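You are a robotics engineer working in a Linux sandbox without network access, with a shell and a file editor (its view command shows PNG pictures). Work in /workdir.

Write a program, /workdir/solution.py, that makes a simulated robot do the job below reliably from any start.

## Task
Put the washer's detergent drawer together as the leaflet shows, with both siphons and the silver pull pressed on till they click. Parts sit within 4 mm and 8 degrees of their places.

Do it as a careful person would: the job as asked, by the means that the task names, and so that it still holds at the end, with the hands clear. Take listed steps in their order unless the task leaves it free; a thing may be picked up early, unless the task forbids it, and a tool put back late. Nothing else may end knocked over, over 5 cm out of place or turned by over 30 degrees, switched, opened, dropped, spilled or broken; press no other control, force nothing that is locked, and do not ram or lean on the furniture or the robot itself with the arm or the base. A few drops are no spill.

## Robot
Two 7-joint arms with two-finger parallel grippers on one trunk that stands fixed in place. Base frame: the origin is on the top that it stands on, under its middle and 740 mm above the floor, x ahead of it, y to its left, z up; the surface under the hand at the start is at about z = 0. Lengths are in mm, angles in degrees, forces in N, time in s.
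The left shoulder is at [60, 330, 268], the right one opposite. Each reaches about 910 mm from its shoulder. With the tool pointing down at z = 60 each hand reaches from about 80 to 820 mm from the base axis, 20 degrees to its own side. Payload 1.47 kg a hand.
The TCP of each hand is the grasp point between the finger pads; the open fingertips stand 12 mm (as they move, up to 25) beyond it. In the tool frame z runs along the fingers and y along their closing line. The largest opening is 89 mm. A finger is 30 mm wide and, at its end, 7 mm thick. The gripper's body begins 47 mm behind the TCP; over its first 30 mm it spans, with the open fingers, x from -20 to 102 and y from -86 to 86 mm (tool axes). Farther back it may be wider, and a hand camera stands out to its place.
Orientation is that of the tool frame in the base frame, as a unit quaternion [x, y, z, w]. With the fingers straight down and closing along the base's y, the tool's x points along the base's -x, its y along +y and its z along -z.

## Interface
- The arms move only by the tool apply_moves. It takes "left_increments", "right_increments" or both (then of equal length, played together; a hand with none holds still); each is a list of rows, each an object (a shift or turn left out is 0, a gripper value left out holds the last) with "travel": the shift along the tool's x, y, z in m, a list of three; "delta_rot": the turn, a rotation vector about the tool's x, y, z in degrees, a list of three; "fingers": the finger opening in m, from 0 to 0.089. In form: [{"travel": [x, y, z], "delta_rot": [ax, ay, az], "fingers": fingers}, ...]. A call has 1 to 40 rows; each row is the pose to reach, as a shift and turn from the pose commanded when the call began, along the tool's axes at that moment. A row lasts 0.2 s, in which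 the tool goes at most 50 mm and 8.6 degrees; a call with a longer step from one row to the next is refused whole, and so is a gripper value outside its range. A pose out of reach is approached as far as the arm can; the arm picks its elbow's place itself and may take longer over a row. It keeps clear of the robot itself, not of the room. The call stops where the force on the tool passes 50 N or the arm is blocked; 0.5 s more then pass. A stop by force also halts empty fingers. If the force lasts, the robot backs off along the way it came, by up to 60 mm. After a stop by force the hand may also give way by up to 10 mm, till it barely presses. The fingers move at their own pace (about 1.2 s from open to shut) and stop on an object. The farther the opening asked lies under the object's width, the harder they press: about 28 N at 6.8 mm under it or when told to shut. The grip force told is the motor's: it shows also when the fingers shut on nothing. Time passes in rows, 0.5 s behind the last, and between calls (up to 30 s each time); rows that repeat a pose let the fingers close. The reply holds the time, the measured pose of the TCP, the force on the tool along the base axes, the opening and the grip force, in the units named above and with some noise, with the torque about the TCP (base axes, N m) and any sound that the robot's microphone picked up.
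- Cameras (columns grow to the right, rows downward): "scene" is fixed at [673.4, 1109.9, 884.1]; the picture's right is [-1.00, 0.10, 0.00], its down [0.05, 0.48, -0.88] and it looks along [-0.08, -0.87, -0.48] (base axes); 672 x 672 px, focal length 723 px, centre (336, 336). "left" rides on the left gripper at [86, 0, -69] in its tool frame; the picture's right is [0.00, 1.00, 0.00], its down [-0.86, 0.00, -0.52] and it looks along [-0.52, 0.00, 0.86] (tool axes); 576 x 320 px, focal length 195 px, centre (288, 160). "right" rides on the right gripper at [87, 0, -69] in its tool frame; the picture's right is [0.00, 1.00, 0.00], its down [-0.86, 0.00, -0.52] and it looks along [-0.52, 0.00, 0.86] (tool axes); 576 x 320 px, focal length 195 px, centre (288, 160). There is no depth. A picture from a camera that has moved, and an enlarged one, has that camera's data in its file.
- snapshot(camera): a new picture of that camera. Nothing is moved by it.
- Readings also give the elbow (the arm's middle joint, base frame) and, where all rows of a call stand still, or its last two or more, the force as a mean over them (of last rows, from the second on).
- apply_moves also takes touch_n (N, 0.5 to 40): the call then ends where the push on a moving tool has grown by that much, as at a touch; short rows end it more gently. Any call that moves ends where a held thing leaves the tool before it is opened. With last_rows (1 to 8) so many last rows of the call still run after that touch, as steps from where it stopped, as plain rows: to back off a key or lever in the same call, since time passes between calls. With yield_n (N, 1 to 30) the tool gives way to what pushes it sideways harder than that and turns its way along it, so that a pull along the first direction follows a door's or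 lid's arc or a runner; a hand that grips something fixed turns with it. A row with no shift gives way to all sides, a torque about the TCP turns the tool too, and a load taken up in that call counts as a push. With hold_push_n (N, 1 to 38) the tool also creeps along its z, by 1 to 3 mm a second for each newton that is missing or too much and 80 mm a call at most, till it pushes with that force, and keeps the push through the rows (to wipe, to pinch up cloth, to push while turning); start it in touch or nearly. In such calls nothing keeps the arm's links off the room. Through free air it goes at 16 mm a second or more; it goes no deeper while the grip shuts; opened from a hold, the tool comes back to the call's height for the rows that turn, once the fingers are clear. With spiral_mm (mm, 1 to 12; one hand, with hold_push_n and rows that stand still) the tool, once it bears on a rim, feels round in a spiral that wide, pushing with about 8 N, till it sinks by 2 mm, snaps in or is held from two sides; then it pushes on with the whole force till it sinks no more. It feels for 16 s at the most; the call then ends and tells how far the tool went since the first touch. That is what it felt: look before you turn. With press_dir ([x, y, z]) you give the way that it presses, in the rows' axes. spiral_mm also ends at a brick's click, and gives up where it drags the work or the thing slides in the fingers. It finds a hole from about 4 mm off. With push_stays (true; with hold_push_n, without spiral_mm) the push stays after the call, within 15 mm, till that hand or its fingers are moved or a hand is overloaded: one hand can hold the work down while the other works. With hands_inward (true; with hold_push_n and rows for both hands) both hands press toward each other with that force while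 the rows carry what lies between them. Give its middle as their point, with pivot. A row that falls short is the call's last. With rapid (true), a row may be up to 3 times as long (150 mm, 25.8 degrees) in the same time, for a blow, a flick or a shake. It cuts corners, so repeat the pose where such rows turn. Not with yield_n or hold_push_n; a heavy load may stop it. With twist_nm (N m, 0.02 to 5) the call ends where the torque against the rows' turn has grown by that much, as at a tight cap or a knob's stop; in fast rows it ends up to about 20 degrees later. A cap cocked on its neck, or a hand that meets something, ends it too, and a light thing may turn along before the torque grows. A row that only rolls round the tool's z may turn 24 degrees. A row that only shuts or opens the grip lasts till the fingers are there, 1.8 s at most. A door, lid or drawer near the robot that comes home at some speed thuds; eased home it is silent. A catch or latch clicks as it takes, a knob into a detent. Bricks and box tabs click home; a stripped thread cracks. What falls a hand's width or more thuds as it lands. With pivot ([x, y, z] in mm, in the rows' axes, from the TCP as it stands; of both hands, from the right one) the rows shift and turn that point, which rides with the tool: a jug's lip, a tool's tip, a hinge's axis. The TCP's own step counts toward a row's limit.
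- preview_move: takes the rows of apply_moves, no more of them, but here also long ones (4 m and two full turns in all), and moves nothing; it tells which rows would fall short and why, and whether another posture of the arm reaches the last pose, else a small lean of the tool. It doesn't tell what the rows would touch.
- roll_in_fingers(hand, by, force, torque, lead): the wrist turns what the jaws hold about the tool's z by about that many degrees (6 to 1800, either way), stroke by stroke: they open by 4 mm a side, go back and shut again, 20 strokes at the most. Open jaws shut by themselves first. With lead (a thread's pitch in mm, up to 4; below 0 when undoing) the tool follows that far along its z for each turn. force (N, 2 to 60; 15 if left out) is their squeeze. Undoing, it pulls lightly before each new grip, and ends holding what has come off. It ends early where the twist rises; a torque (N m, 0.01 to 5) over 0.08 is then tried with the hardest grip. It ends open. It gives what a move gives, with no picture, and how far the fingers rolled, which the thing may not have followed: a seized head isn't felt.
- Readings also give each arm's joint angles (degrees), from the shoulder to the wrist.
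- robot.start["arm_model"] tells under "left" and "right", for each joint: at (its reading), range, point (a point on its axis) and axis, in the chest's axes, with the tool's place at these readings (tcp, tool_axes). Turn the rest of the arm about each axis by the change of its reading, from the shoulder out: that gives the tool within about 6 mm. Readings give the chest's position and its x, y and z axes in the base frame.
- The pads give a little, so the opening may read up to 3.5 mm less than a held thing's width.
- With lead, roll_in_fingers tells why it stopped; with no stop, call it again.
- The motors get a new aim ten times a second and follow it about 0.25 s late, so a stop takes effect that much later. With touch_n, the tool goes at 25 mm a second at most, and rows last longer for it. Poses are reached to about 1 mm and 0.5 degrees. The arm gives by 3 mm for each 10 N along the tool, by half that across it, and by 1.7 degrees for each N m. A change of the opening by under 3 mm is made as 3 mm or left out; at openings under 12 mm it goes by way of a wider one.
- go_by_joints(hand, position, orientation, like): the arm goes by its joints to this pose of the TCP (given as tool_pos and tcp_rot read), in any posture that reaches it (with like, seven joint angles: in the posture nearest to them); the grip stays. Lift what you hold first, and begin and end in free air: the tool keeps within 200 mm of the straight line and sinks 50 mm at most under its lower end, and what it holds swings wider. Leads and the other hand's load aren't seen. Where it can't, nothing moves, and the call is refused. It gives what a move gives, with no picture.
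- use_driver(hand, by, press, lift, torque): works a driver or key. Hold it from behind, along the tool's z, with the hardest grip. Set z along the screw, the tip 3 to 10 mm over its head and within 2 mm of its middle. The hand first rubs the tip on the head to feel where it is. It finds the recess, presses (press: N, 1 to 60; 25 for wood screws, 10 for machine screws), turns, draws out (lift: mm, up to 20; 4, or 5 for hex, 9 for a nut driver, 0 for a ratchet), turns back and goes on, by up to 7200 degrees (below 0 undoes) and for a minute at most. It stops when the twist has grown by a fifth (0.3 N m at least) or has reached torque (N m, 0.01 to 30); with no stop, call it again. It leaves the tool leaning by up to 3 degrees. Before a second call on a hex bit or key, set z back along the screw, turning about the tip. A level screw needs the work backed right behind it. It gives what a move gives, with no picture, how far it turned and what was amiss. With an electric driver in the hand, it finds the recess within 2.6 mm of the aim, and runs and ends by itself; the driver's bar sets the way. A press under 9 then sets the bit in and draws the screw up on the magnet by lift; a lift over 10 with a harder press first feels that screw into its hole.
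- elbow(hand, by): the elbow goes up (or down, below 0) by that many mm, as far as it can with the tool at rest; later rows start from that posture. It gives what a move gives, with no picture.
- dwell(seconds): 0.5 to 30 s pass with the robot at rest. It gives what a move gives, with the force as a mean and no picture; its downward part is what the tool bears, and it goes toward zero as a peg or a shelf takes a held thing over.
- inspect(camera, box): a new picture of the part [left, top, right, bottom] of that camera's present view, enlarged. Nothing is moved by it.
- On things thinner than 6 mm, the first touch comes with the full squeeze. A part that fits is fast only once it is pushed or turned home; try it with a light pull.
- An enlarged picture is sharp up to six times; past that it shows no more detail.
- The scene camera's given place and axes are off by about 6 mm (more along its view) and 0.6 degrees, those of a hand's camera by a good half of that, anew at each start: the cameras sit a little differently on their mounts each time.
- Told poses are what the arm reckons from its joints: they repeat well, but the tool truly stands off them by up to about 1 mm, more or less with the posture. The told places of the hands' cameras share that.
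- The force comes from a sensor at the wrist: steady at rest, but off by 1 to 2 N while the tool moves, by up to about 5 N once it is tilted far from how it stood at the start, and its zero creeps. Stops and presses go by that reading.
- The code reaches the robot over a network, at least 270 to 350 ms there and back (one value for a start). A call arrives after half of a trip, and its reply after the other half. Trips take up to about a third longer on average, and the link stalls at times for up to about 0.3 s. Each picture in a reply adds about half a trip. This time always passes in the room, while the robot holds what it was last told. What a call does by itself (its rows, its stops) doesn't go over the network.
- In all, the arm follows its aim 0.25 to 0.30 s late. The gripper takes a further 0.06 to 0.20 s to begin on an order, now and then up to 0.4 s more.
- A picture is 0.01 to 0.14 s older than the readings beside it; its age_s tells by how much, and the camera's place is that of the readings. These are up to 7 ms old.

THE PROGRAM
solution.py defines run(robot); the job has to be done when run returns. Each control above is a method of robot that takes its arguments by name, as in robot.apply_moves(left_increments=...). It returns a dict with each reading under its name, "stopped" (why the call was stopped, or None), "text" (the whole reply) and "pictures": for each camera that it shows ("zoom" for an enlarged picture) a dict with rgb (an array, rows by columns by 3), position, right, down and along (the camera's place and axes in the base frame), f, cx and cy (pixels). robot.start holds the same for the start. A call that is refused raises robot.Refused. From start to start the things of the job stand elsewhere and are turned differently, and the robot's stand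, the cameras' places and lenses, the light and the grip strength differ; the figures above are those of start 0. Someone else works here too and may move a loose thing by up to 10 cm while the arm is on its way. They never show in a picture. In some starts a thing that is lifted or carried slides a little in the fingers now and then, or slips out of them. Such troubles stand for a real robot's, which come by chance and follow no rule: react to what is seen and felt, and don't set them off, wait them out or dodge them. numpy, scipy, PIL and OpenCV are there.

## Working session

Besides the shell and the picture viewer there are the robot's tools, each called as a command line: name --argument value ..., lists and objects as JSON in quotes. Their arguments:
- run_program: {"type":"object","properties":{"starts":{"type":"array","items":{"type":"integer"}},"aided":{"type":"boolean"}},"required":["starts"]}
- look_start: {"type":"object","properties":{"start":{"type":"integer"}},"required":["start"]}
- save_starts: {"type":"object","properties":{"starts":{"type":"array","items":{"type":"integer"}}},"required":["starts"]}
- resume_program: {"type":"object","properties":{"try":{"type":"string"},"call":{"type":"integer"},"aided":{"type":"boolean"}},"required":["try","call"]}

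Start 0 reads:
time: 0.0
left_tool_pos: [400.1, 233.0, 339.7]
left_tcp_rot: [0.0, 1.0, 0.0, 0.0]
left_wrist_force: [0.0, 0.0, -0.1]
left_wrist_torque: [0.0, 0.0, 0.0]
left_width: 88.8
left_gripper_force: 0.2
left_joint angles: [36.0, -25.4, -15.7, 122.0, -6.7, 82.6, -157.4]
left_elbow: [4.1, 387.9, 554.1]
right_tool_pos: [357.0, -161.7, 341.7]
right_tcp_rot: [0.0, 1.0, -0.001, 0.0]
right_wrist_force: [0.0, 0.1, 0.1]
right_wrist_torque: [-0.01, 0.0, 0.0]
right_width: 88.8
right_gripper_force: 0.1
right_joint angles: [58.5, -29.1, -21.8, 123.3, -10.5, 84.2, -139.6]
right_elbow: [24.0, -425.1, 547.9]
chest position: [0.2, 0.1, 268.0]
chest axes: [[1.0, -0.0004, 0.0], [0.0004, 1.0, 0.0], [0.0, 0.0, 1.0]]
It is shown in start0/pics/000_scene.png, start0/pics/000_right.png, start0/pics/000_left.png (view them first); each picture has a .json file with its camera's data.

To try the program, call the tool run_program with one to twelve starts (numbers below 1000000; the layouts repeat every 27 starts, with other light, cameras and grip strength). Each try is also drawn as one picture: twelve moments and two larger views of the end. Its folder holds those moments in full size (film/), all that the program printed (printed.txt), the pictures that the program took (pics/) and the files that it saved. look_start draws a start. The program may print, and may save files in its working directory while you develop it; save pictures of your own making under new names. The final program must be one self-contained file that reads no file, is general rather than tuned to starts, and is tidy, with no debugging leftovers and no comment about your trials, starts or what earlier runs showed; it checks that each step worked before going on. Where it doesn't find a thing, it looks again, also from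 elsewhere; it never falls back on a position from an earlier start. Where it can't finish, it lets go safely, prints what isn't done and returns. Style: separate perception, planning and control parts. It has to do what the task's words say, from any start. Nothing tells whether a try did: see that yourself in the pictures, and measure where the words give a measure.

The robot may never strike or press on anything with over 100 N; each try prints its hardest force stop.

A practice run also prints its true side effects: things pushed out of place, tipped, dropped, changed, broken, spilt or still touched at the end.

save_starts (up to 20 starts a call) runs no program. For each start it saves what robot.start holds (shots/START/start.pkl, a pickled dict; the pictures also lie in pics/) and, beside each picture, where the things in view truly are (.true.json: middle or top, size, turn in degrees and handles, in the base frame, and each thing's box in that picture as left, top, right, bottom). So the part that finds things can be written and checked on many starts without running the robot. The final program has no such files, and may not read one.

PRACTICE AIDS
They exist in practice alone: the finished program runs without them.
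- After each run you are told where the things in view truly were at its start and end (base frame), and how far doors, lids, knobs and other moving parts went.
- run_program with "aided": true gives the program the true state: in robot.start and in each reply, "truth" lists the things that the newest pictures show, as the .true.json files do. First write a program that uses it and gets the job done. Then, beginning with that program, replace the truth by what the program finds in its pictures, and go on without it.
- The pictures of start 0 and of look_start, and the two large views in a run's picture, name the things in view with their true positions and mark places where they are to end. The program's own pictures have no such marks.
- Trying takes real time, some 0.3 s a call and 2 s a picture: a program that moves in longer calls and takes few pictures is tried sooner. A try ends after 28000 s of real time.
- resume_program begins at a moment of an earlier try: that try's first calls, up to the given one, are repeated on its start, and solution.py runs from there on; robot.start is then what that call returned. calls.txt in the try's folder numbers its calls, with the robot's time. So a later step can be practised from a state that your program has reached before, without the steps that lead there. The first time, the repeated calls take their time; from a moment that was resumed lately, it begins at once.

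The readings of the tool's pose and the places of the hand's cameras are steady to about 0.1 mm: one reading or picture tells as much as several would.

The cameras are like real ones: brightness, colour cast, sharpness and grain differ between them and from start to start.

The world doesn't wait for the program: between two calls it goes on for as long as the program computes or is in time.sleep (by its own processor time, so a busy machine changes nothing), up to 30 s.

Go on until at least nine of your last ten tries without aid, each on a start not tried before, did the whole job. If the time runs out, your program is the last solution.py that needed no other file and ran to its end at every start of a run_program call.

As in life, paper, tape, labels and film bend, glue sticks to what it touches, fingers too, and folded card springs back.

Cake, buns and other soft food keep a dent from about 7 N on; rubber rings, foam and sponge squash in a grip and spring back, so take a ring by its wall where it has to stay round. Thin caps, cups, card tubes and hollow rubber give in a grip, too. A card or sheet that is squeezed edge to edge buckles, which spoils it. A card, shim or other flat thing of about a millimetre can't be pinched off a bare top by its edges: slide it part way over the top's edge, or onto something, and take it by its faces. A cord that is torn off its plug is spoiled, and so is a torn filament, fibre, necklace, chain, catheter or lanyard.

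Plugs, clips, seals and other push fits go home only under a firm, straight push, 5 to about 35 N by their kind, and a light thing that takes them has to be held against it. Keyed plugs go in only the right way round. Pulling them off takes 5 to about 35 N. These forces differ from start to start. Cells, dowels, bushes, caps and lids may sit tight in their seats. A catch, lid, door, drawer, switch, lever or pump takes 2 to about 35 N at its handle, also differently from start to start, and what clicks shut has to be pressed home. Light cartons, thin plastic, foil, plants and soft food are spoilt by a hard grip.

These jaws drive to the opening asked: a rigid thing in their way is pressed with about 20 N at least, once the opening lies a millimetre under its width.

```bash
cd /workdir; ls -laR . | head -60; cat start0/pics/*.json; nproc; free -g; python3 -V
```

```text
.:
total 16
drwxr-xr-x  4 agent agent 4096 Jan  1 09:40 .
drwxr-xr-x 22 root  root  4096 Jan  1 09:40 ..
drwxr-xr-x  2 agent agent 4096 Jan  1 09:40 pics
drwxr-xr-x  3 agent agent 4096 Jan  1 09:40 start0

./pics:
total 8
drwxr-xr-x 2 agent agent 4096 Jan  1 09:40 .
drwxr-xr-x 4 agent agent 4096 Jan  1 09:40 ..

./start0:
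total 12
drwxr-xr-x 3 agent agent 4096 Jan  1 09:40 .
drwxr-xr-x 4 agent agent 4096 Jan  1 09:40 ..
drwxr-xr-x 2 agent agent 4096 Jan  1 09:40 pics

./start0/pics:
total 1320
drwxr-xr-x 2 agent agent   4096 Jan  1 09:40 .
drwxr-xr-x 3 agent agent   4096 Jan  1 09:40 ..
-rw-r--r-- 1 agent agent    190 Jan  1  1970 000_left.json
-rw-r--r-- 1 agent agent 293330 Jan  1  1970 000_left.png
-rw-r--r-- 1 agent agent    194 Jan  1  1970 000_right.json
-rw-r--r-- 1 agent agent 306696 Jan  1  1970 000_right.png
-rw-r--r-- 1 agent agent    195 Jan  1  1970 000_scene.json
-rw-r--r-- 1 agent agent 728467 Jan  1  1970 000_scene.png
{"position": [313.8, 233.0, 408.4], "right": [0.0007, 1.0, 0.0014], "down": [0.8567, -0.0014, 0.516], "along": [0.516, 0.0008, -0.8567], "f": 195.4, "cx": 288.0, "cy": 160.0, "age_s": 0.088}{"position": [270.3, -160.9, 410.8], "right": [0.0007, 1.0, 0.0001], "down": [0.8563, -0.0008, 0.5165], "along": [0.5165, -0.0003, -0.8563], "f": 195.4, "cx": 288.0, "cy": 160.0, "age_s": 0.082}{"position": [673.4, 1109.9, 884.1], "right": [-0.9953, 0.0965, 0.0], "down": [0.0465, 0.479, -0.8766], "along": [-0.0846, -0.8725, -0.4813], "f": 722.9, "cx": 336.0, "cy": 336.0, "age_s": 0.076}2
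               total        used        free      shared  buff/cache   available
Mem:               3           0           3           0           0           3
Swap:              0           0           0
Python 3.13.15
```

View /workdir/start0/pics/000_scene.png

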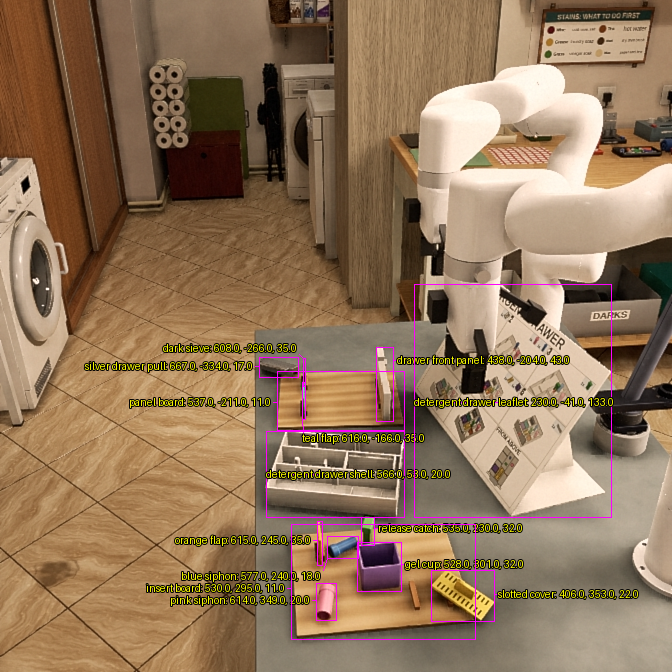

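View /workdir/start0/pics/000_right.png

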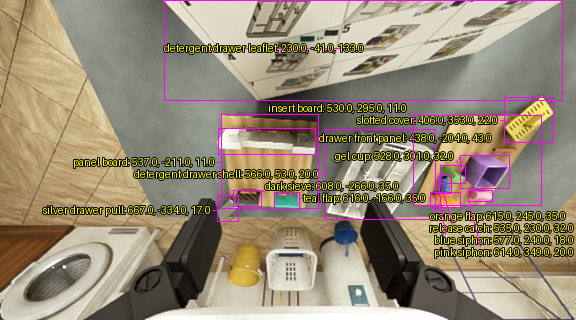

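View /workdir/start0/pics/000_left.png

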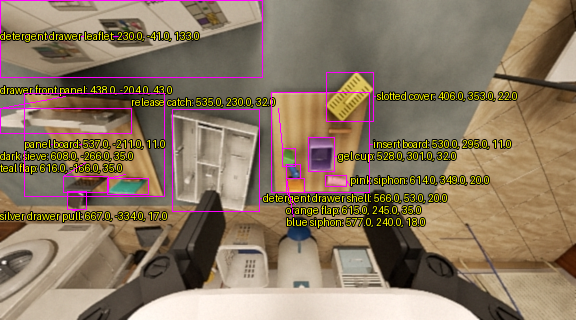

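save_starts --starts '[0,1,2,3,4,5,6,7,8,9,10,11,12,13,14,15,16,17,18,19]'

```text
shots/0: start.pkl, pics/000_scene.true.json, pics/000_right.true.json, pics/000_left.true.json
shots/1: start.pkl, pics/000_scene.true.json, pics/000_right.true.json, pics/000_left.true.json
shots/2: start.pkl, pics/000_scene.true.json, pics/000_right.true.json, pics/000_left.true.json
shots/3: start.pkl, pics/000_scene.true.json, pics/000_right.true.json, pics/000_left.true.json
shots/4: start.pkl, pics/000_scene.true.json, pics/000_right.true.json, pics/000_left.true.json
shots/5: start.pkl, pics/000_scene.true.json, pics/000_right.true.json, pics/000_left.true.json
shots/6: start.pkl, pics/000_scene.true.json, pics/000_right.true.json, pics/000_left.true.json
shots/7: start.pkl, pics/000_scene.true.json, pics/000_right.true.json, pics/000_left.true.json
shots/8: start.pkl, pics/000_scene.true.json, pics/000_right.true.json, pics/000_left.true.json
shots/9: start.pkl, pics/000_scene.true.json, pics/000_right.true.json, pics/000_left.true.json
shots/10: start.pkl, pics/000_scene.true.json, pics/000_right.true.json, pics/000_left.true.json
shots/11: start.pkl, pics/000_scene.true.json, pics/000_right.true.json, pics/000_left.true.json
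shots/12: start.pkl, pics/000_scene.true.json, pics/000_right.true.json, pics/000_left.true.json
shots/13: start.pkl, pics/000_scene.true.json, pics/000_right.true.json, pics/000_left.true.json
shots/14: start.pkl, pics/000_scene.true.json, pics/000_right.true.json, pics/000_left.true.json
shots/15: start.pkl, pics/000_scene.true.json, pics/000_right.true.json, pics/000_left.true.json
shots/16: start.pkl, pics/000_scene.true.json, pics/000_right.true.json, pics/000_left.true.json
shots/17: start.pkl, pics/000_scene.true.json, pics/000_right.true.json, pics/000_left.true.json
shots/18: start.pkl, pics/000_scene.true.json, pics/000_right.true.json, pics/000_left.true.json
shots/19: start.pkl, pics/000_scene.true.json, pics/000_right.true.json, pics/000_left.true.json
```

look_start --start 1

```text
time: 0.0
left_tool_pos: [439.9, 250.7, 247.0]
left_tcp_rot: [0.0, 1.0, 0.0, 0.0]
left_wrist_force: [0.0, 0.0, -0.1]
left_wrist_torque: [0.0, 0.0, 0.0]
left_width: 88.8
left_gripper_force: 0.1
left_joint angles: [78.6, -32.7, -56.2, 129.1, -28.1, 72.8, -143.9]
left_elbow: [76.1, 470.1, 530.0]
right_tool_pos: [353.5, -168.0, 344.8]
right_tcp_rot: [0.0, 1.0, -0.001, 0.0]
right_wrist_force: [0.0, 0.1, 0.1]
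right_wrist_torque: [-0.02, 0.0, 0.0]
right_width: 88.8
right_gripper_force: 0.1
right_joint angles: [62.8, -31.3, -24.9, 123.5, -12.7, 85.6, -137.8]
right_elbow: [28.9, -438.9, 542.9]
chest position: [-0.1, -0.0, 267.9]
chest axes: [[1.0, 0.0, 0.0], [0.0, 1.0, 0.0], [0.0, 0.0, 1.0]]
pictures: runs/002_start1/pics/000_scene.png, runs/002_start1/pics/000_right.png, runs/002_start1/pics/000_left.png
```

```bash
cd /workdir; cat shots/0/pics/000_scene.true.json | python3 -m json.tool | tr -d ' \n' | sed 's/{"name/\n{"name/g'; echo; ls shots/0/pics; python3 -c "
import pickle
d=pickle.load(open('shots/0/start.pkl','rb'))
for k,v in d.items():
    if k!='pictures': print(k,v)
print({k:{a:(b if a!='rgb' else b.shape) for a,b in v.items()} for k,v in d['pictures'].items()})
"; pip list 2>/dev/null
```

```text
{"time_s":0.0,"things":[
{"name":"detergentdrawershell","centre":[566.0,53.0,20.0],"size":[170.0,230.0,40.0],"yaw":-104.0,"tilt":0,"foot_top_z":[0.0,40.0],"box":[266,431,404,517]},
{"name":"tealflap","centre":[616.0,-166.0,35.0],"size":[62.0,4.0,53.0],"yaw":86.0,"tilt":0,"foot_top_z":[8.0,61.0],"box":[302,382,305,419]},
{"name":"darksieve","centre":[608.0,-266.0,35.0],"size":[62.0,4.0,53.0],"yaw":86.0,"tilt":0,"foot_top_z":[8.0,61.0],"box":[303,358,305,386]},
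{"name":"orangeflap","centre":[615.0,245.0,35.0],"size":[42.0,4.0,53.0],"yaw":90.0,"tilt":0,"foot_top_z":[8.0,61.0],"box":[317,521,322,565]},
{"name":"gelcup","centre":[528.0,301.0,32.0],"size":[61.0,50.0,48.0],"yaw":2.0,"tilt":0,"foot_top_z":[8.0,56.0],"box":[357,542,401,591]},
{"name":"slottedcover","centre":[406.0,353.0,22.0],"size":[49.0,85.0,22.0],"yaw":49.0,"tilt":14,"foot_top_z":[0.0,45.0],"box":[431,570,494,621]},
{"name":"releasecatch","centre":[535.0,230.0,32.0],"size":[26.0,16.0,48.0],"yaw":-110.0,"tilt":0,"foot_top_z":[8.0,56.0],"box":[361,517,374,545]},
{"name":"drawerfrontpanel","centre":[438.0,-204.0,43.0],"size":[190.0,22.0,70.0],"yaw":86.0,"tilt":0,"foot_top_z":[8.0,78.0],"box":[376,347,393,421]},
{"name":"bluesiphon","centre":[577.0,240.0,18.0],"size":[21.0,21.0,48.0],"yaw":-152.0,"tilt":87,"foot_top_z":[6.0,29.0],"box":[327,536,358,558]},
{"name":"pinksiphon","centre":[614.0,349.0,20.0],"size":[25.0,25.0,48.0],"yaw":79.0,"tilt":87,"foot_top_z":[6.0,33.0],"box":[316,583,336,620]},
{"name":"silverdrawerpull","centre":[667.0,-334.0,17.0],"size":[98.0,32.0,22.0],"yaw":139.0,"tilt":8,"foot_top_z":[0.0,35.0],"box":[259,357,298,377]},
{"name":"detergentdrawerleaflet","centre":[230.0,-41.0,133.0],"size":[420.0,193.0,265.0],"yaw":102.0,"tilt":0,"foot_top_z":[0.0,265.0],"box":[414,284,611,517]},
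{"name":"insertboard","centre":[530.0,295.0,11.0],"size":[200.0,260.0,22.0],"yaw":90.0,"tilt":0,"foot_top_z":[0.0,22.0],"box":[291,524,475,639]},
{"name":"panelboard","centre":[537.0,-211.0,11.0],"size":[210.0,260.0,22.0],"yaw":86.0,"tilt":0,"foot_top_z":[0.0,22.0],"box":[277,371,404,430]}]}
000_left.json
000_left.png
000_left.true.json
000_right.json
000_right.png
000_right.true.json
000_scene.json
000_scene.png
000_scene.true.json
stopped None
text time: 0.0
left_tool_pos: [400.1, 233.0, 339.7]
left_tcp_rot: [0.0, 1.0, 0.0, 0.0]
left_wrist_force: [0.0, 0.0, -0.1]
left_wrist_torque: [0.0, 0.0, 0.0]
left_width: 88.8
left_gripper_force: 0.2
left_joint angles: [36.0, -25.4, -15.7, 122.0, -6.7, 82.6, -157.4]
left_elbow: [4.1, 387.9, 554.1]
right_tool_pos: [357.0, -161.7, 341.7]
right_tcp_rot: [0.0, 1.0, -0.001, 0.0]
right_wrist_force: [0.0, 0.1, 0.1]
right_wrist_torque: [-0.01, 0.0, 0.0]
right_width: 88.8
right_gripper_force: 0.1
right_joint angles: [58.5, -29.1, -21.8, 123.3, -10.5, 84.2, -139.6]
right_elbow: [24.0, -425.1, 547.9]
chest position: [0.2, 0.1, 268.0]
chest axes: [[1.0, -0.0004, 0.0], [0.0004, 1.0, 0.0], [0.0, 0.0, 1.0]]
time 0.0
left_tool_pos [400.1, 233.0, 339.7]
left_tcp_rot [0.0, 1.0, 0.0, 0.0]
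left_wrist_force [0.0, 0.0, -0.1]
left_wrist_torque [0.0, 0.0, 0.0]
left_width 88.8
left_gripper_force 0.2
left_joint angles [36.0, -25.4, -15.7, 122.0, -6.7, 82.6, -157.4]
left_elbow [4.1, 387.9, 554.1]
right_tool_pos [357.0, -161.7, 341.7]
right_tcp_rot [0.0, 1.0, -0.001, 0.0]
right_wrist_force [0.0, 0.1, 0.1]
right_wrist_torque [-0.01, 0.0, 0.0]
right_width 88.8
right_gripper_force 0.1
right_joint angles [58.5, -29.1, -21.8, 123.3, -10.5, 84.2, -139.6]
right_elbow [24.0, -425.1, 547.9]
chest position [0.2, 0.1, 268.0]
chest axes [[1.0, -0.0004, 0.0], [0.0004, 1.0, 0.0], [0.0, 0.0, 1.0]]
arm_model {'left': {'at': [35.98, -25.39, -15.67, 122.04, -6.74, 82.56, -157.37], 'range': [[-175.0, 175.0], [-116.0, 118.0], [-175.0, 175.0], [-3.0, 181.0], [-175.0, 175.0], [-95.0, 178.0], [-175.0, 175.0]], 'point': [[60.0, 330.0, 0.0], [60.0, 330.0, 0.0], [-41.7, 403.8, 264.7], [3.6, 388.5, 286.4], [329.8, 262.3, 318.4], [329.8, 262.3, 318.4], [399.9, 233.1, 221.4]], 'axis': [[0.0, 0.0, -1.0], [0.5876, 0.8092, 0.0], [0.3469, -0.2519, -0.9034], [0.3682, 0.9225, -0.1158], [-0.9152, 0.3816, 0.1294], [0.3849, 0.923, 0.0005], [-0.0003, -0.0004, 1.0]], 'slides': [False, False, False, False, False, False, False], 'tcp': [400.0, 233.1, 71.6], 'tool_axes': [[-1.0, 0.0001, -0.0003], [0.0001, 1.0, 0.0004], [0.0003, 0.0004, -1.0]]}, 'right': {'at': [58.51, -29.13, -21.78, 123.3, -10.53, 84.16, -139.65], 'range': [[-175.0, 175.0], [-116.0, 118.0], [-175.0, 175.0], [-3.0, 181.0], [-175.0, 175.0], [-95.0, 178.0], [-175.0, 175.0]], 'point': [[60.0, -330.0, 0.0], [60.0, -330.0, 0.0], [-14.5, -451.6, 256.0], [24.4, -425.5, 279.7], [299.1, -210.6, 320.7], [299.1, -210.6, 320.7], [357.0, -161.5, 223.6]], 'axis': [[0.0, 0.0, 1.0], [-0.8527, 0.5223, 0.0], [-0.2542, -0.4151, 0.8736], [-0.6226, 0.7614, 0.1806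], [0.7582, 0.6441, -0.1018], [-0.6475, 0.762, -0.0012], [0.0008, -0.001, -1.0]], 'slides': [False, False, False, False, False, False, False], 'tcp': [357.2, -161.6, 73.9], 'tool_axes': [[-1.0, -0.0001, -0.0008], [-0.0001, 1.0, -0.001], [0.0008, -0.001, -1.0]]}}
{'scene': {'position': array([ 673.4, 1109.9,  884.1]), 'right': array([-0.9953,  0.0965,  0.    ]), 'down': array([ 0.0465,  0.479 , -0.8766]), 'along': array([-0.0846, -0.8725, -0.4813]), 'f': 722.9, 'cx': 336.0, 'cy': 336.0, 'age_s': 0.076, 'rgb': (672, 672, 3)}, 'right': {'position': array([ 270.3, -160.9,  410.8]), 'right': array([7.e-04, 1.e+00, 1.e-04]), 'down': array([ 8.563e-01, -8.000e-04,  5.165e-01]), 'along': array([ 5.165e-01, -3.000e-04, -8.563e-01]), 'f': 195.4, 'cx': 288.0, 'cy': 160.0, 'age_s': 0.082, 'rgb': (320, 576, 3)}, 'left': {'position': array([313.8, 233. , 408.4]), 'right': array([7.0e-04, 1.0e+00, 1.4e-03]), 'down': array([ 0.8567, -0.0014,  0.516 ]), 'along': array([ 5.160e-01,  8.000e-04, -8.567e-01]), 'f': 195.4, 'cx': 288.0, 'cy': 160.0, 'age_s': 0.088, 'rgb': (320, 576, 3)}}
```

View /workdir/runs/002_start1/pics/000_scene.png

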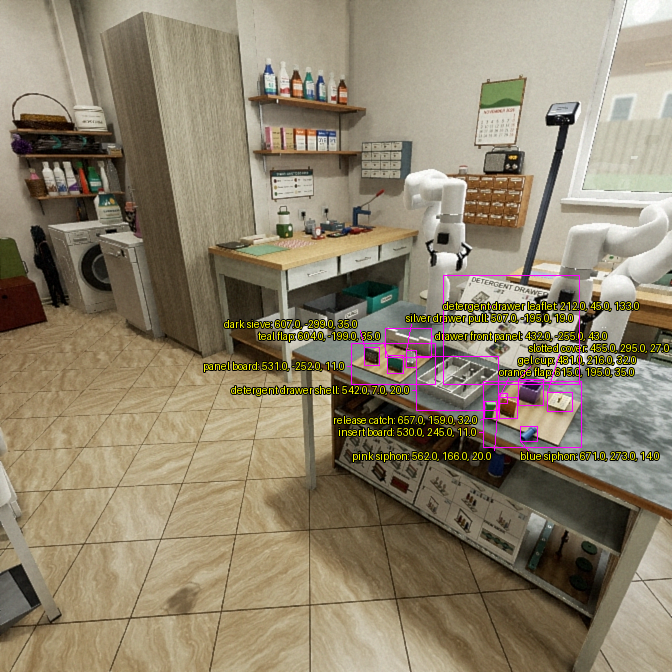

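save_starts --starts '[20,21,22,23,24,25,26,27,28,29]'

```text
shots/20: start.pkl, pics/000_scene.true.json, pics/000_right.true.json, pics/000_left.true.json
shots/21: start.pkl, pics/000_scene.true.json, pics/000_right.true.json, pics/000_left.true.json
shots/22: start.pkl, pics/000_scene.true.json, pics/000_right.true.json, pics/000_left.true.json
shots/23: start.pkl, pics/000_scene.true.json, pics/000_right.true.json, pics/000_left.true.json
shots/24: start.pkl, pics/000_scene.true.json, pics/000_right.true.json, pics/000_left.true.json
shots/25: start.pkl, pics/000_scene.true.json, pics/000_right.true.json, pics/000_left.true.json
shots/26: start.pkl, pics/000_scene.true.json, pics/000_right.true.json, pics/000_left.true.json
shots/27: start.pkl, pics/000_scene.true.json, pics/000_right.true.json, pics/000_left.true.json
shots/28: start.pkl, pics/000_scene.true.json, pics/000_right.true.json, pics/000_left.true.json
shots/29: start.pkl, pics/000_scene.true.json, pics/000_right.true.json, pics/000_left.true.json
```

```bash
cd /workdir; cat > tab.py <<'E'
import json,glob,pickle,collections
T={}
for s in range(30):
    d={}
    for c in ['scene','left','right']:
        for t in json.load(open(f'shots/{s}/pics/000_{c}.true.json'))['things']:
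            d[t['name']]=t
    T[s]=d
names=sorted({n for d in T.values() for n in d})
print(names)
for n in names:
    print(n)
    for s in range(28):
        t=T[s].get(n)
        if t: print('  ',s,*[int(v) for v in t['centre']],'|',*[int(v) for v in t['size']],'|',int(t['yaw']),t['tilt'],*[int(v) for v in t['foot_top_z']], {k:v for k,v in t.items() if k not in('name','centre','size','yaw','tilt','foot_top_z','box')} or '')
E
python3 tab.py
```

```text
['blue siphon', 'dark sieve', 'detergent drawer leaflet', 'detergent drawer shell', 'drawer front panel', 'gel cup', 'insert board', 'orange flap', 'panel board', 'pink siphon', 'release catch', 'silver drawer pull', 'slotted cover', 'teal flap']
blue siphon
   0 577 240 18 | 21 21 48 | -152 87 6 29 
   1 671 273 14 | 21 21 48 | -55 75 -4 33 
   2 537 279 18 | 21 21 48 | -112 87 3 32 
   3 556 296 18 | 21 21 48 | -99 87 6 29 
   4 698 484 10 | 21 21 48 | -159 87 -6 25 
   5 662 204 16 | 21 21 48 | -79 81 0 33 
   6 549 198 18 | 21 21 48 | -142 87 6 29 
   7 566 240 18 | 21 21 48 | 31 87 6 29 
   8 620 350 18 | 21 21 48 | -1 87 3 33 
   9 612 215 18 | 21 21 48 | -149 87 3 33 
   10 554 307 18 | 21 21 48 | -15 87 3 32 
   11 498 174 18 | 21 21 48 | 41 87 6 29 
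   12 574 266 18 | 21 21 48 | -19 87 3 33 
   13 608 300 18 | 21 21 48 | 129 87 5 31 
   14 650 234 15 | 21 21 48 | -97 75 -2 31 
   15 659 146 17 | 21 21 48 | -50 110 -2 36 
   16 557 246 18 | 21 21 48 | -150 87 6 29 
   17 597 266 18 | 21 21 48 | 73 87 6 29 
   18 654 192 17 | 21 21 48 | 80 84 1 33 
   19 516 391 18 | 21 21 48 | 32 87 6 29 
   20 797 -187 18 | 21 21 48 | -152 87 5 31 
   21 437 274 18 | 21 21 48 | 33 87 3 32 
   22 516 244 18 | 21 21 48 | 73 87 3 32 
   23 538 119 18 | 21 21 48 | -93 87 6 29 
   24 564 212 18 | 21 21 48 | 72 87 6 29 
   25 559 316 18 | 21 21 48 | -29 87 6 29 
   26 670 202 14 | 21 21 48 | 75 75 -3 32 
   27 577 240 18 | 21 21 48 | -152 87 6 29 
dark sieve
   0 608 -266 35 | 62 4 53 | 86 0 8 61 
   1 607 -299 35 | 62 4 53 | 92 0 8 61 
   2 605 -270 35 | 62 4 53 | 90 0 8 61 
   3 605 -270 35 | 62 4 53 | 90 0 8 61 
   4 605 -170 35 | 62 4 53 | 90 0 8 61 
   5 612 -348 35 | 62 4 53 | 93 0 8 61 
   6 596 -365 35 | 62 4 53 | 90 0 8 61 
   7 614 -309 35 | 62 4 53 | 93 0 8 61 
   8 600 -266 35 | 62 4 53 | 89 0 8 61 
   9 605 -370 35 | 62 4 53 | 90 0 8 61 
   10 625 -267 35 | 62 4 53 | 96 0 8 61 
   11 627 -367 35 | 62 4 53 | 94 0 8 61 
   12 618 -249 35 | 62 4 53 | 92 0 8 61 
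   13 626 -308 35 | 62 4 53 | 99 0 8 61 
   14 626 -218 35 | 62 4 53 | 93 0 8 61 
   15 625 -353 35 | 62 4 53 | 90 0 8 61 
   16 561 -313 35 | 62 4 53 | 83 0 8 61 
   17 555 -270 35 | 62 4 53 | 90 0 8 61 
   18 605 -359 35 | 62 4 53 | 90 0 8 61 
   19 601 -165 35 | 62 4 53 | 90 0 8 61 
   20 239 -326 35 | 62 4 53 | 6 0 8 61 
   21 621 -269 35 | 62 4 53 | 91 0 8 61 
   22 621 -265 35 | 62 4 53 | 89 0 8 61 
   23 603 -369 35 | 62 4 53 | 89 0 8 61 
   24 621 -366 35 | 62 4 53 | 92 0 8 61 
   25 605 -270 35 | 62 4 53 | 90 0 8 61 
   26 612 -256 35 | 62 4 53 | 88 0 8 61 
   27 608 -266 35 | 62 4 53 | 86 0 8 61 
detergent drawer leaflet
   0 230 -41 133 | 420 193 265 | 102 0 0 265 
   1 212 45 133 | 420 193 265 | 85 0 0 265 
   2 218 25 133 | 420 193 265 | 92 0 0 265 
   3 209 -71 133 | 420 193 265 | 92 0 0 265 
   4 218 50 133 | 420 193 265 | 98 0 0 265 
   5 210 -3 133 | 420 193 265 | 84 0 0 265 
   6 216 51 133 | 420 193 265 | 89 0 0 265 
   7 212 -26 133 | 420 193 265 | 91 0 0 265 
   8 199 35 133 | 420 193 265 | 92 0 0 265 
   9 201 -40 133 | 420 193 265 | 78 0 0 265 
   10 220 -77 133 | 420 193 265 | 93 0 0 265 
   11 219 23 133 | 420 193 265 | 82 0 0 265 
   12 215 -20 133 | 420 193 265 | 95 0 0 265 
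   13 235 -108 133 | 420 193 265 | 85 0 0 265 
   14 230 2 133 | 420 193 265 | 73 0 0 265 
   15 224 -16 133 | 420 193 265 | 76 0 0 265 
   16 185 -36 133 | 420 193 265 | 94 0 0 265 
   17 173 -46 133 | 420 193 265 | 92 0 0 265 
   18 218 -17 133 | 420 193 265 | 81 0 0 265 
   19 205 40 133 | 420 193 265 | 85 0 0 265 
   20 495 102 133 | 420 193 265 | -19 0 0 265 
   21 222 76 133 | 420 193 265 | 93 0 0 265 
   22 217 23 133 | 420 193 265 | 100 0 0 265 
   23 213 -15 133 | 420 193 265 | 80 0 0 265 
   24 203 -21 133 | 420 193 265 | 77 0 0 265 
   25 207 -40 133 | 420 193 265 | 76 0 0 265 
   26 222 -6 133 | 420 193 265 | 106 0 0 265 
   27 230 -41 133 | 420 193 265 | 102 0 0 265 
detergent drawer shell
   0 566 53 20 | 170 230 40 | -104 0 0 40 
   1 542 7 20 | 170 230 40 | 86 0 0 40 
   2 547 29 20 | 170 230 40 | 109 0 0 40 
   3 520 23 20 | 170 230 40 | 78 0 0 40 
   4 561 140 20 | 170 230 40 | 101 0 0 40 
   5 559 -57 20 | 170 230 40 | -85 0 0 40 
   6 555 -35 20 | 170 230 40 | 91 0 0 40 
   7 521 -24 20 | 170 230 40 | 96 0 0 40 
   8 530 22 20 | 170 230 40 | 91 0 0 40 
   9 568 -64 20 | 170 230 40 | 164 0 0 40 
   10 542 44 20 | 170 230 40 | 101 0 0 40 
   11 519 -75 20 | 170 230 40 | 88 0 0 40 
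   12 526 29 20 | 170 230 40 | 101 0 0 40 
   13 498 -35 20 | 170 230 40 | 90 0 0 40 
   14 537 95 20 | 170 230 40 | 89 0 0 40 
   15 534 -72 20 | 170 230 40 | 81 0 0 40 
   16 529 21 20 | 170 230 40 | -102 0 0 40 
   17 512 27 20 | 170 230 40 | 94 0 0 40 
   18 532 -78 20 | 170 230 40 | 96 0 0 40 
   19 569 144 20 | 170 230 40 | 78 0 0 40 
   20 536 -267 20 | 170 230 40 | 92 0 0 40 
   21 538 36 20 | 170 230 40 | 73 0 0 40 
   22 535 20 20 | 170 230 40 | 98 0 0 40 
   23 515 -84 20 | 170 230 40 | 89 0 0 40 
   24 540 -59 20 | 170 230 40 | 89 0 0 40 
   25 559 24 20 | 170 230 40 | 0 0 0 40 
   26 568 41 20 | 170 230 40 | -75 0 0 40 
   27 566 53 20 | 170 230 40 | -104 0 0 40 
drawer front panel
   0 438 -204 43 | 190 22 70 | 86 0 8 78 
   1 432 -255 43 | 190 22 70 | 92 0 8 78 
   2 530 -221 43 | 190 22 70 | 91 0 8 78 
   3 487 -194 43 | 190 22 70 | 92 0 8 78 
   4 451 -179 43 | 190 22 70 | 75 0 8 78 
   5 435 -308 43 | 190 22 70 | 93 0 8 78 
   6 396 -438 35 | 190 22 70 | 154 0 0 70 
   7 438 -267 43 | 190 22 70 | 93 0 8 78 
   8 456 -229 43 | 190 22 70 | -94 0 8 78 
   9 388 -434 35 | 190 22 70 | 134 0 0 70 
   10 447 -236 43 | 190 22 70 | 96 0 8 78 
   11 450 -329 43 | 190 22 70 | 94 0 8 78 
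   12 426 -208 43 | 190 22 70 | -86 0 8 78 
   13 542 -372 43 | 190 22 70 | -52 0 8 78 
   14 563 -114 43 | 190 22 70 | -70 0 8 78 
   15 452 -302 43 | 190 22 70 | 90 0 8 78 
   16 451 -338 43 | 190 22 70 | 24 0 8 78 
   17 423 -261 43 | 190 22 70 | 88 0 8 78 
   18 431 -308 43 | 190 22 70 | 90 0 8 78 
   19 428 -114 43 | 190 22 70 | 90 0 8 78 
   20 269 -148 43 | 190 22 70 | 6 0 8 78 
   21 511 -300 43 | 190 22 70 | 58 0 8 78 
   22 448 -213 43 | 190 22 70 | 89 0 8 78 
   23 429 -317 43 | 190 22 70 | 89 0 8 78 
   24 666 -259 43 | 190 22 70 | -94 0 8 78 
   25 431 -220 43 | 190 22 70 | 90 0 8 78 
   26 476 -203 43 | 190 22 70 | 73 0 8 78 
   27 438 -204 43 | 190 22 70 | 86 0 8 78 
gel cup
   0 528 301 32 | 61 50 48 | 2 0 8 56 
   1 481 216 32 | 61 50 48 | -180 0 8 56 
   2 445 245 32 | 61 50 48 | 90 0 8 56 
   3 435 231 32 | 61 50 48 | 94 0 8 56 
   4 445 345 32 | 61 50 48 | 90 0 8 56 
   5 445 145 32 | 61 50 48 | 90 0 8 56 
   6 445 145 32 | 61 50 48 | 90 0 8 56 
   7 446 172 32 | 61 50 48 | -136 0 8 56 
   8 445 245 32 | 61 50 48 | 90 0 8 56 
   9 445 145 32 | 61 50 48 | 90 0 8 56 
   10 470 208 32 | 61 50 48 | -166 0 8 56 
   11 514 116 32 | 61 50 48 | 0 0 8 56 
   12 477 222 32 | 61 50 48 | -32 0 8 56 
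   13 449 219 32 | 61 50 48 | 144 0 8 56 
   14 445 295 32 | 61 50 48 | 90 0 8 56 
   15 446 122 32 | 61 50 48 | 67 0 8 56 
   16 395 195 32 | 61 50 48 | 90 0 8 56 
   17 455 216 32 | 61 50 48 | 62 0 8 56 
   18 453 117 32 | 61 50 48 | -87 0 8 56 
   19 441 335 32 | 61 50 48 | 122 0 8 56 
   20 734 -135 32 | 61 50 48 | 1 0 8 56 
   21 453 205 32 | 61 50 48 | -175 0 8 56 
   22 449 242 32 | 61 50 48 | 89 0 8 56 
   23 428 134 32 | 61 50 48 | 89 0 8 56 
   24 443 139 32 | 61 50 48 | 90 0 8 56 
   25 456 266 32 | 61 50 48 | -64 0 8 56 
   26 486 228 32 | 61 50 48 | 23 0 8 56 
   27 528 301 32 | 61 50 48 | 2 0 8 56 
insert board
   0 530 295 11 | 200 260 22 | 90 0 0 22 
   1 530 245 11 | 200 260 22 | 90 0 0 22 
   2 530 295 11 | 200 260 22 | 90 0 0 22 
   3 516 287 11 | 200 260 22 | 94 0 0 22 
   4 530 395 11 | 200 260 22 | 90 0 0 22 
   5 530 195 11 | 200 260 22 | 90 0 0 22 
   6 530 195 11 | 200 260 22 | 90 0 0 22 
   7 521 239 11 | 200 260 22 | 89 0 0 22 
   8 530 295 11 | 200 260 22 | 90 0 0 22 
   9 530 195 11 | 200 260 22 | 90 0 0 22 
   10 530 295 11 | 200 260 22 | 90 0 0 22 
   11 530 195 11 | 200 260 22 | 90 0 0 22 
   12 527 284 11 | 200 260 22 | 88 0 0 22 
   13 530 245 11 | 200 260 22 | 90 0 0 22 
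   14 530 345 11 | 200 260 22 | 90 0 0 22 
   16 480 245 11 | 200 260 22 | 90 0 0 22 
   17 481 291 11 | 200 260 22 | 90 0 0 22 
   18 530 195 11 | 200 260 22 | 90 0 0 22 
   19 514 397 11 | 200 260 22 | 88 0 0 22 
   20 786 -218 11 | 200 260 22 | 1 0 0 22 
   21 530 295 11 | 200 260 22 | 90 0 0 22 
   22 534 290 11 | 200 260 22 | 89 0 0 22 
   23 515 182 11 | 200 260 22 | 89 0 0 22 
   24 528 190 11 | 200 260 22 | 90 0 0 22 
   25 530 295 11 | 200 260 22 | 90 0 0 22 
   26 533 287 11 | 200 260 22 | 90 0 0 22 
   27 530 295 11 | 200 260 22 | 90 0 0 22 
orange flap
   0 615 245 35 | 42 4 53 | 90 0 8 61 
   1 615 195 35 | 42 4 53 | 90 0 8 61 
   2 615 245 35 | 42 4 53 | 90 0 8 61 
   3 605 243 35 | 42 4 53 | 94 0 8 61 
   4 615 345 35 | 42 4 53 | 90 0 8 61 
   5 615 145 35 | 42 4 53 | 90 0 8 61 
   6 615 145 35 | 42 4 53 | 90 0 8 61 
   7 605 188 35 | 42 4 53 | 89 0 8 61 
   8 615 245 35 | 42 4 53 | 90 0 8 61 
   9 615 145 35 | 42 4 53 | 90 0 8 61 
   10 615 245 35 | 42 4 53 | 90 0 8 61 
   11 615 145 35 | 42 4 53 | 90 0 8 61 
   12 609 230 35 | 42 4 53 | 88 0 8 61 
   13 615 195 35 | 42 4 53 | 90 0 8 61 
   14 615 295 35 | 42 4 53 | 90 0 8 61 
   15 614 142 35 | 42 4 53 | 91 0 8 61 
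   16 565 195 35 | 42 4 53 | 90 0 8 61 
   17 566 241 35 | 42 4 53 | 90 0 8 61 
   18 615 145 35 | 42 4 53 | 90 0 8 61 
   19 596 344 35 | 42 4 53 | 88 0 8 61 
   20 738 -305 35 | 42 4 53 | 1 0 8 61 
   21 615 245 35 | 42 4 53 | 90 0 8 61 
   22 618 239 35 | 42 4 53 | 89 0 8 61 
   23 598 130 35 | 42 4 53 | 89 0 8 61 
   24 613 140 35 | 42 4 53 | 90 0 8 61 
   25 615 245 35 | 42 4 53 | 90 0 8 61 
   26 618 237 35 | 42 4 53 | 90 0 8 61 
   27 615 245 35 | 42 4 53 | 90 0 8 61 
panel board
   0 537 -211 11 | 210 260 22 | 86 0 0 22 
   1 531 -252 11 | 210 260 22 | 92 0 0 22 
   2 530 -220 11 | 210 260 22 | 90 0 0 22 
   3 530 -220 11 | 210 260 22 | 90 0 0 22 
   4 530 -120 11 | 210 260 22 | 90 0 0 22 
   5 534 -303 11 | 210 260 22 | 93 0 0 22 
   6 521 -315 11 | 210 260 22 | 90 0 0 22 
   7 537 -263 11 | 210 260 22 | 93 0 0 22 
   8 526 -215 11 | 210 260 22 | 89 0 0 22 
   9 530 -320 11 | 210 260 22 | 90 0 0 22 
   10 545 -225 11 | 210 260 22 | 96 0 0 22 
   11 549 -323 11 | 210 260 22 | 94 0 0 22 
   12 541 -202 11 | 210 260 22 | 92 0 0 22 
   13 544 -271 11 | 210 260 22 | 99 0 0 22 
   14 548 -172 11 | 210 260 22 | 93 0 0 22 
   15 550 -303 11 | 210 260 22 | 90 0 0 22 
   16 493 -254 11 | 210 260 22 | 83 0 0 22 
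   17 480 -220 11 | 210 260 22 | 90 0 0 22 
   18 530 -309 11 | 210 260 22 | 90 0 0 22 
   19 527 -115 11 | 210 260 22 | 90 0 0 22 
   20 280 -246 11 | 210 260 22 | 6 0 0 22 
   21 545 -220 11 | 210 260 22 | 91 0 0 22 
   23 528 -318 11 | 210 260 22 | 89 0 0 22 
   24 545 -319 11 | 210 260 22 | 92 0 0 22 
   25 530 -220 11 | 210 260 22 | 90 0 0 22 
pink siphon
   0 614 349 20 | 25 25 48 | 79 87 6 33 
   1 562 166 20 | 25 25 48 | -49 87 2 37 
   2 519 212 19 | 25 25 48 | -169 86 2 37 
   3 513 307 20 | 25 25 48 | 114 87 6 33 
   4 512 427 20 | 25 25 48 | 169 87 4 35 
   5 691 166 12 | 25 25 48 | 9 87 -5 29 
   6 589 250 20 | 25 25 48 | 69 87 6 33 
   7 520 232 20 | 25 25 48 | -98 87 6 33 
   8 528 318 20 | 25 25 48 | -155 87 4 35 
   9 577 148 20 | 25 25 48 | 61 87 4 35 
   10 606 317 20 | 25 25 48 | -149 87 4 35 
   11 450 172 20 | 25 25 48 | -52 87 6 33 
   12 622 317 20 | 25 25 48 | -15 87 2 37 
   13 580 233 20 | 25 25 48 | -43 87 4 35 
   14 561 269 20 | 25 25 48 | -56 87 6 33 
   15 634 225 20 | 25 25 48 | -18 87 6 33 
   16 492 270 20 | 25 25 48 | -138 87 6 33 
   17 612 354 18 | 25 25 48 | -89 81 0 37 
   18 572 176 20 | 25 25 48 | 169 87 2 37 
   19 557 331 20 | 25 25 48 | 117 87 6 33 
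   20 728 -265 20 | 25 25 48 | 43 87 4 35 
   21 508 342 20 | 25 25 48 | -102 87 2 37 
   22 462 303 20 | 25 25 48 | -122 87 4 35 
   23 490 119 20 | 25 25 48 | 155 87 6 33 
   24 642 237 20 | 25 25 48 | -60 87 6 33 
   25 668 204 17 | 25 25 48 | -71 103 -3 36 
   26 652 294 20 | 25 25 48 | 37 87 4 35 
   27 614 349 20 | 25 25 48 | 79 87 6 33 
release catch
   0 535 230 32 | 26 16 48 | -110 0 8 56 
   1 657 159 32 | 26 16 48 | -53 0 8 56 
   2 699 355 7 | 26 16 48 | -77 87 -2 17 
   3 632 250 32 | 26 16 48 | 108 0 8 56 
   4 583 409 32 | 26 16 48 | 90 0 8 56 
   5 572 120 32 | 26 16 48 | -93 0 8 56 
   6 639 167 32 | 26 16 48 | -93 0 8 56 
   7 643 263 32 | 26 16 48 | -5 0 8 56 
   8 696 309 7 | 26 16 48 | -60 87 -2 17 
   9 690 323 7 | 26 16 48 | 126 87 -2 17 
   10 686 304 7 | 26 16 48 | 93 87 -2 17 
   11 560 201 32 | 26 16 48 | -11 0 8 56 
   12 643 246 32 | 26 16 48 | -31 0 8 56 
   13 545 108 7 | 26 16 48 | 30 87 -2 17 
   14 502 302 32 | 26 16 48 | 139 0 8 56 
   15 513 149 32 | 26 16 48 | -100 0 8 56 
   16 649 257 7 | 26 16 48 | -126 87 -2 17 
   17 541 314 32 | 26 16 48 | -77 0 8 56 
   18 545 256 32 | 26 16 48 | 68 0 8 56 
   19 610 426 32 | 26 16 48 | -125 0 8 56 
   20 698 -338 32 | 26 16 48 | -107 0 8 56 
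   21 691 211 7 | 26 16 48 | -117 87 -2 17 
   22 614 309 32 | 26 16 48 | -1 0 8 56 
   23 564 192 32 | 26 16 48 | 70 0 8 56 
   24 657 155 32 | 26 16 48 | -90 0 8 56 
   25 565 249 32 | 26 16 48 | -30 0 8 56 
   26 582 270 32 | 26 16 48 | 167 0 8 56 
   27 535 230 32 | 26 16 48 | -110 0 8 56 
silver drawer pull
   0 667 -334 17 | 98 32 22 | 139 8 0 35 
   1 507 -195 19 | 98 32 22 | -147 0 8 30 
   2 676 -265 16 | 98 32 22 | -95 90 0 32 
   3 557 -239 19 | 98 32 22 | 97 0 8 30 
   4 534 -193 19 | 98 32 22 | 111 0 8 30 
   5 510 -281 19 | 98 32 22 | -22 0 8 30 
   6 674 -338 16 | 98 32 22 | -95 90 0 32 
   7 488 -263 19 | 98 32 22 | 97 0 8 30 
   8 545 -314 19 | 98 32 22 | 115 0 8 30 
   9 544 -288 19 | 98 32 22 | -91 0 8 30 
   10 525 -295 19 | 98 32 22 | -55 0 8 30 
   11 521 -241 19 | 98 32 22 | 114 0 8 30 
   12 538 -230 19 | 98 32 22 | 167 0 8 30 
   13 504 -212 19 | 98 32 22 | 100 0 8 30 
   14 565 -267 19 | 98 32 22 | 44 0 8 30 
   15 537 -407 19 | 98 32 22 | -88 0 8 30 
   16 523 -205 19 | 98 32 22 | -124 0 8 30 
   17 637 -227 10 | 98 32 22 | 72 55 -9 30 
   18 651 -317 19 | 98 32 22 | 73 0 8 30 
   19 682 -56 16 | 98 32 22 | -102 90 0 32 
   20 165 -248 18 | 98 32 22 | 52 9 0 36 
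   21 660 -179 19 | 98 32 22 | -93 0 8 30 
   22 554 -300 19 | 98 32 22 | -35 0 8 30 
   23 671 -335 17 | 98 32 22 | 142 9 -1 35 
   24 540 -445 10 | 98 32 22 | 3 55 -9 30 
   25 648 -299 19 | 98 32 22 | 99 0 8 30 
   26 657 -280 19 | 98 32 22 | 104 0 8 30 
   27 667 -334 17 | 98 32 22 | 139 8 0 35 
slotted cover
   0 406 353 22 | 49 85 22 | 49 14 0 45 
   1 455 295 27 | 49 85 22 | 90 0 16 38 
   2 415 353 24 | 49 85 22 | -43 17 0 48 
   3 438 332 27 | 49 85 22 | 94 0 16 38 
   4 530 350 19 | 49 85 22 | -96 0 8 30 
   5 575 216 19 | 49 85 22 | -91 0 8 30 
   6 418 245 25 | 49 85 22 | -11 17 5 45 
   7 447 290 27 | 49 85 22 | 89 0 16 38 
   8 677 195 16 | 49 85 22 | 6 11 0 32 
   9 437 240 27 | 49 85 22 | 18 13 8 46 
   10 417 339 25 | 49 85 22 | 119 17 0 50 
   11 473 240 27 | 49 85 22 | -84 0 16 38 
   12 456 305 25 | 49 85 22 | 86 16 8 43 
   13 455 295 27 | 49 85 22 | 90 0 16 38 
   14 415 388 24 | 49 85 22 | -118 17 0 49 
   15 453 240 27 | 49 85 22 | 91 0 16 38 
   16 405 295 27 | 49 85 22 | 90 0 16 38 
   17 491 319 19 | 49 85 22 | -4 0 8 30 
   18 447 226 27 | 49 85 22 | -114 0 16 38 
   19 432 437 27 | 49 85 22 | 60 0 16 38 
   20 828 -127 26 | 49 85 22 | 108 12 8 44 
   21 408 348 22 | 49 85 22 | 170 17 2 42 
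   22 573 227 19 | 49 85 22 | 5 0 8 30 
   23 441 234 27 | 49 85 22 | 89 0 16 38 
   24 452 239 27 | 49 85 22 | 90 0 16 38 
   25 455 345 27 | 49 85 22 | 90 0 16 38 
   26 493 344 26 | 49 85 22 | -134 9 8 44 
   27 406 353 22 | 49 85 22 | 49 14 0 45 
teal flap
   0 616 -166 35 | 62 4 53 | 86 0 8 61 
   1 604 -199 35 | 62 4 53 | 92 0 8 61 
   2 605 -170 35 | 62 4 53 | 90 0 8 61 
   3 605 -170 35 | 62 4 53 | 90 0 8 61 
   4 605 -70 35 | 62 4 53 | 90 0 8 61 
   5 606 -248 35 | 62 4 53 | 93 0 8 61 
   6 596 -265 35 | 62 4 53 | 90 0 8 61 
   7 610 -209 35 | 62 4 53 | 93 0 8 61 
   8 602 -166 35 | 62 4 53 | 89 0 8 61 
   9 605 -270 35 | 62 4 53 | 90 0 8 61 
   10 614 -168 35 | 62 4 53 | 96 0 8 61 
   11 621 -268 35 | 62 4 53 | 94 0 8 61 
   12 614 -149 35 | 62 4 53 | 92 0 8 61 
   13 610 -209 35 | 62 4 53 | 99 0 8 61 
   14 620 -118 35 | 62 4 53 | 93 0 8 61 
   15 626 -253 35 | 62 4 53 | 90 0 8 61 
   16 574 -214 35 | 62 4 53 | 83 0 8 61 
   17 555 -170 35 | 62 4 53 | 90 0 8 61 
   18 606 -259 35 | 62 4 53 | 90 0 8 61 
   19 602 -65 35 | 62 4 53 | 90 0 8 61 
   20 338 -315 35 | 62 4 53 | 6 0 8 61 
   21 618 -169 35 | 62 4 53 | 91 0 8 61 
   22 622 -165 35 | 62 4 53 | 89 0 8 61 
   23 604 -269 35 | 62 4 53 | 89 0 8 61 
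   24 618 -266 35 | 62 4 53 | 92 0 8 61 
   25 605 -170 35 | 62 4 53 | 90 0 8 61 
   26 615 -156 35 | 62 4 53 | 88 0 8 61 
   27 616 -166 35 | 62 4 53 | 86 0 8 61 
```

```bash
cd /workdir; cat > mont.py <<'E'
import sys
from PIL import Image, ImageDraw
def mont(files,out,cols,size=None,labels=None):
    ims=[Image.open(f).convert('RGB') if isinstance(f,str) else f for f in files]
    if size: ims=[i.resize((size,int(i.height*size/i.width)),Image.LANCZOS) for i in ims]
    w=max(i.width for i in ims);h=max(i.height for i in ims)
    rows=(len(ims)+cols-1)//cols
    M=Image.new('RGB',(w*cols,h*rows))
    d=ImageDraw.Draw(M)
    for k,i in enumerate(ims):
        M.paste(i,(k%cols*w,k//cols*h))
        d.text((k%cols*w+3,k//cols*h+3),str(labels[k]) if labels else str(k),fill=(255,255,0))
    M.save(out)
if __name__=='__main__':
    mont(sys.argv[4:],sys.argv[1],int(sys.argv[2]),int(sys.argv[3]) or None)
E
python3 mont.py pics/m.png 6 300 $(for s in $(seq 0 29); do echo shots/$s/pics/000_scene.png; done)
cat > solution.py <<'E'
import numpy as np, json
def run(robot):
    st=robot.start
    T={t['name']:t for t in st['truth']} if isinstance(st['truth'],list) else st['truth']
    print(json.dumps(st['truth'],default=str)[:6000])
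    r=robot.snapshot(camera='scene')
    print(r.keys())
    print(r['text'])
    T={t['name']:t for t in r['truth']}
    for n in ['detergent drawer leaflet','detergent drawer shell','insert board','panel board']:
        b=T[n]['box']
        r=robot.inspect(camera='scene',box=b)
        print(r['text'],{k:(v if k!='rgb' else v.shape) for k,v in r['pictures']['zoom'].items()})
E
```

```text
(no output)
```

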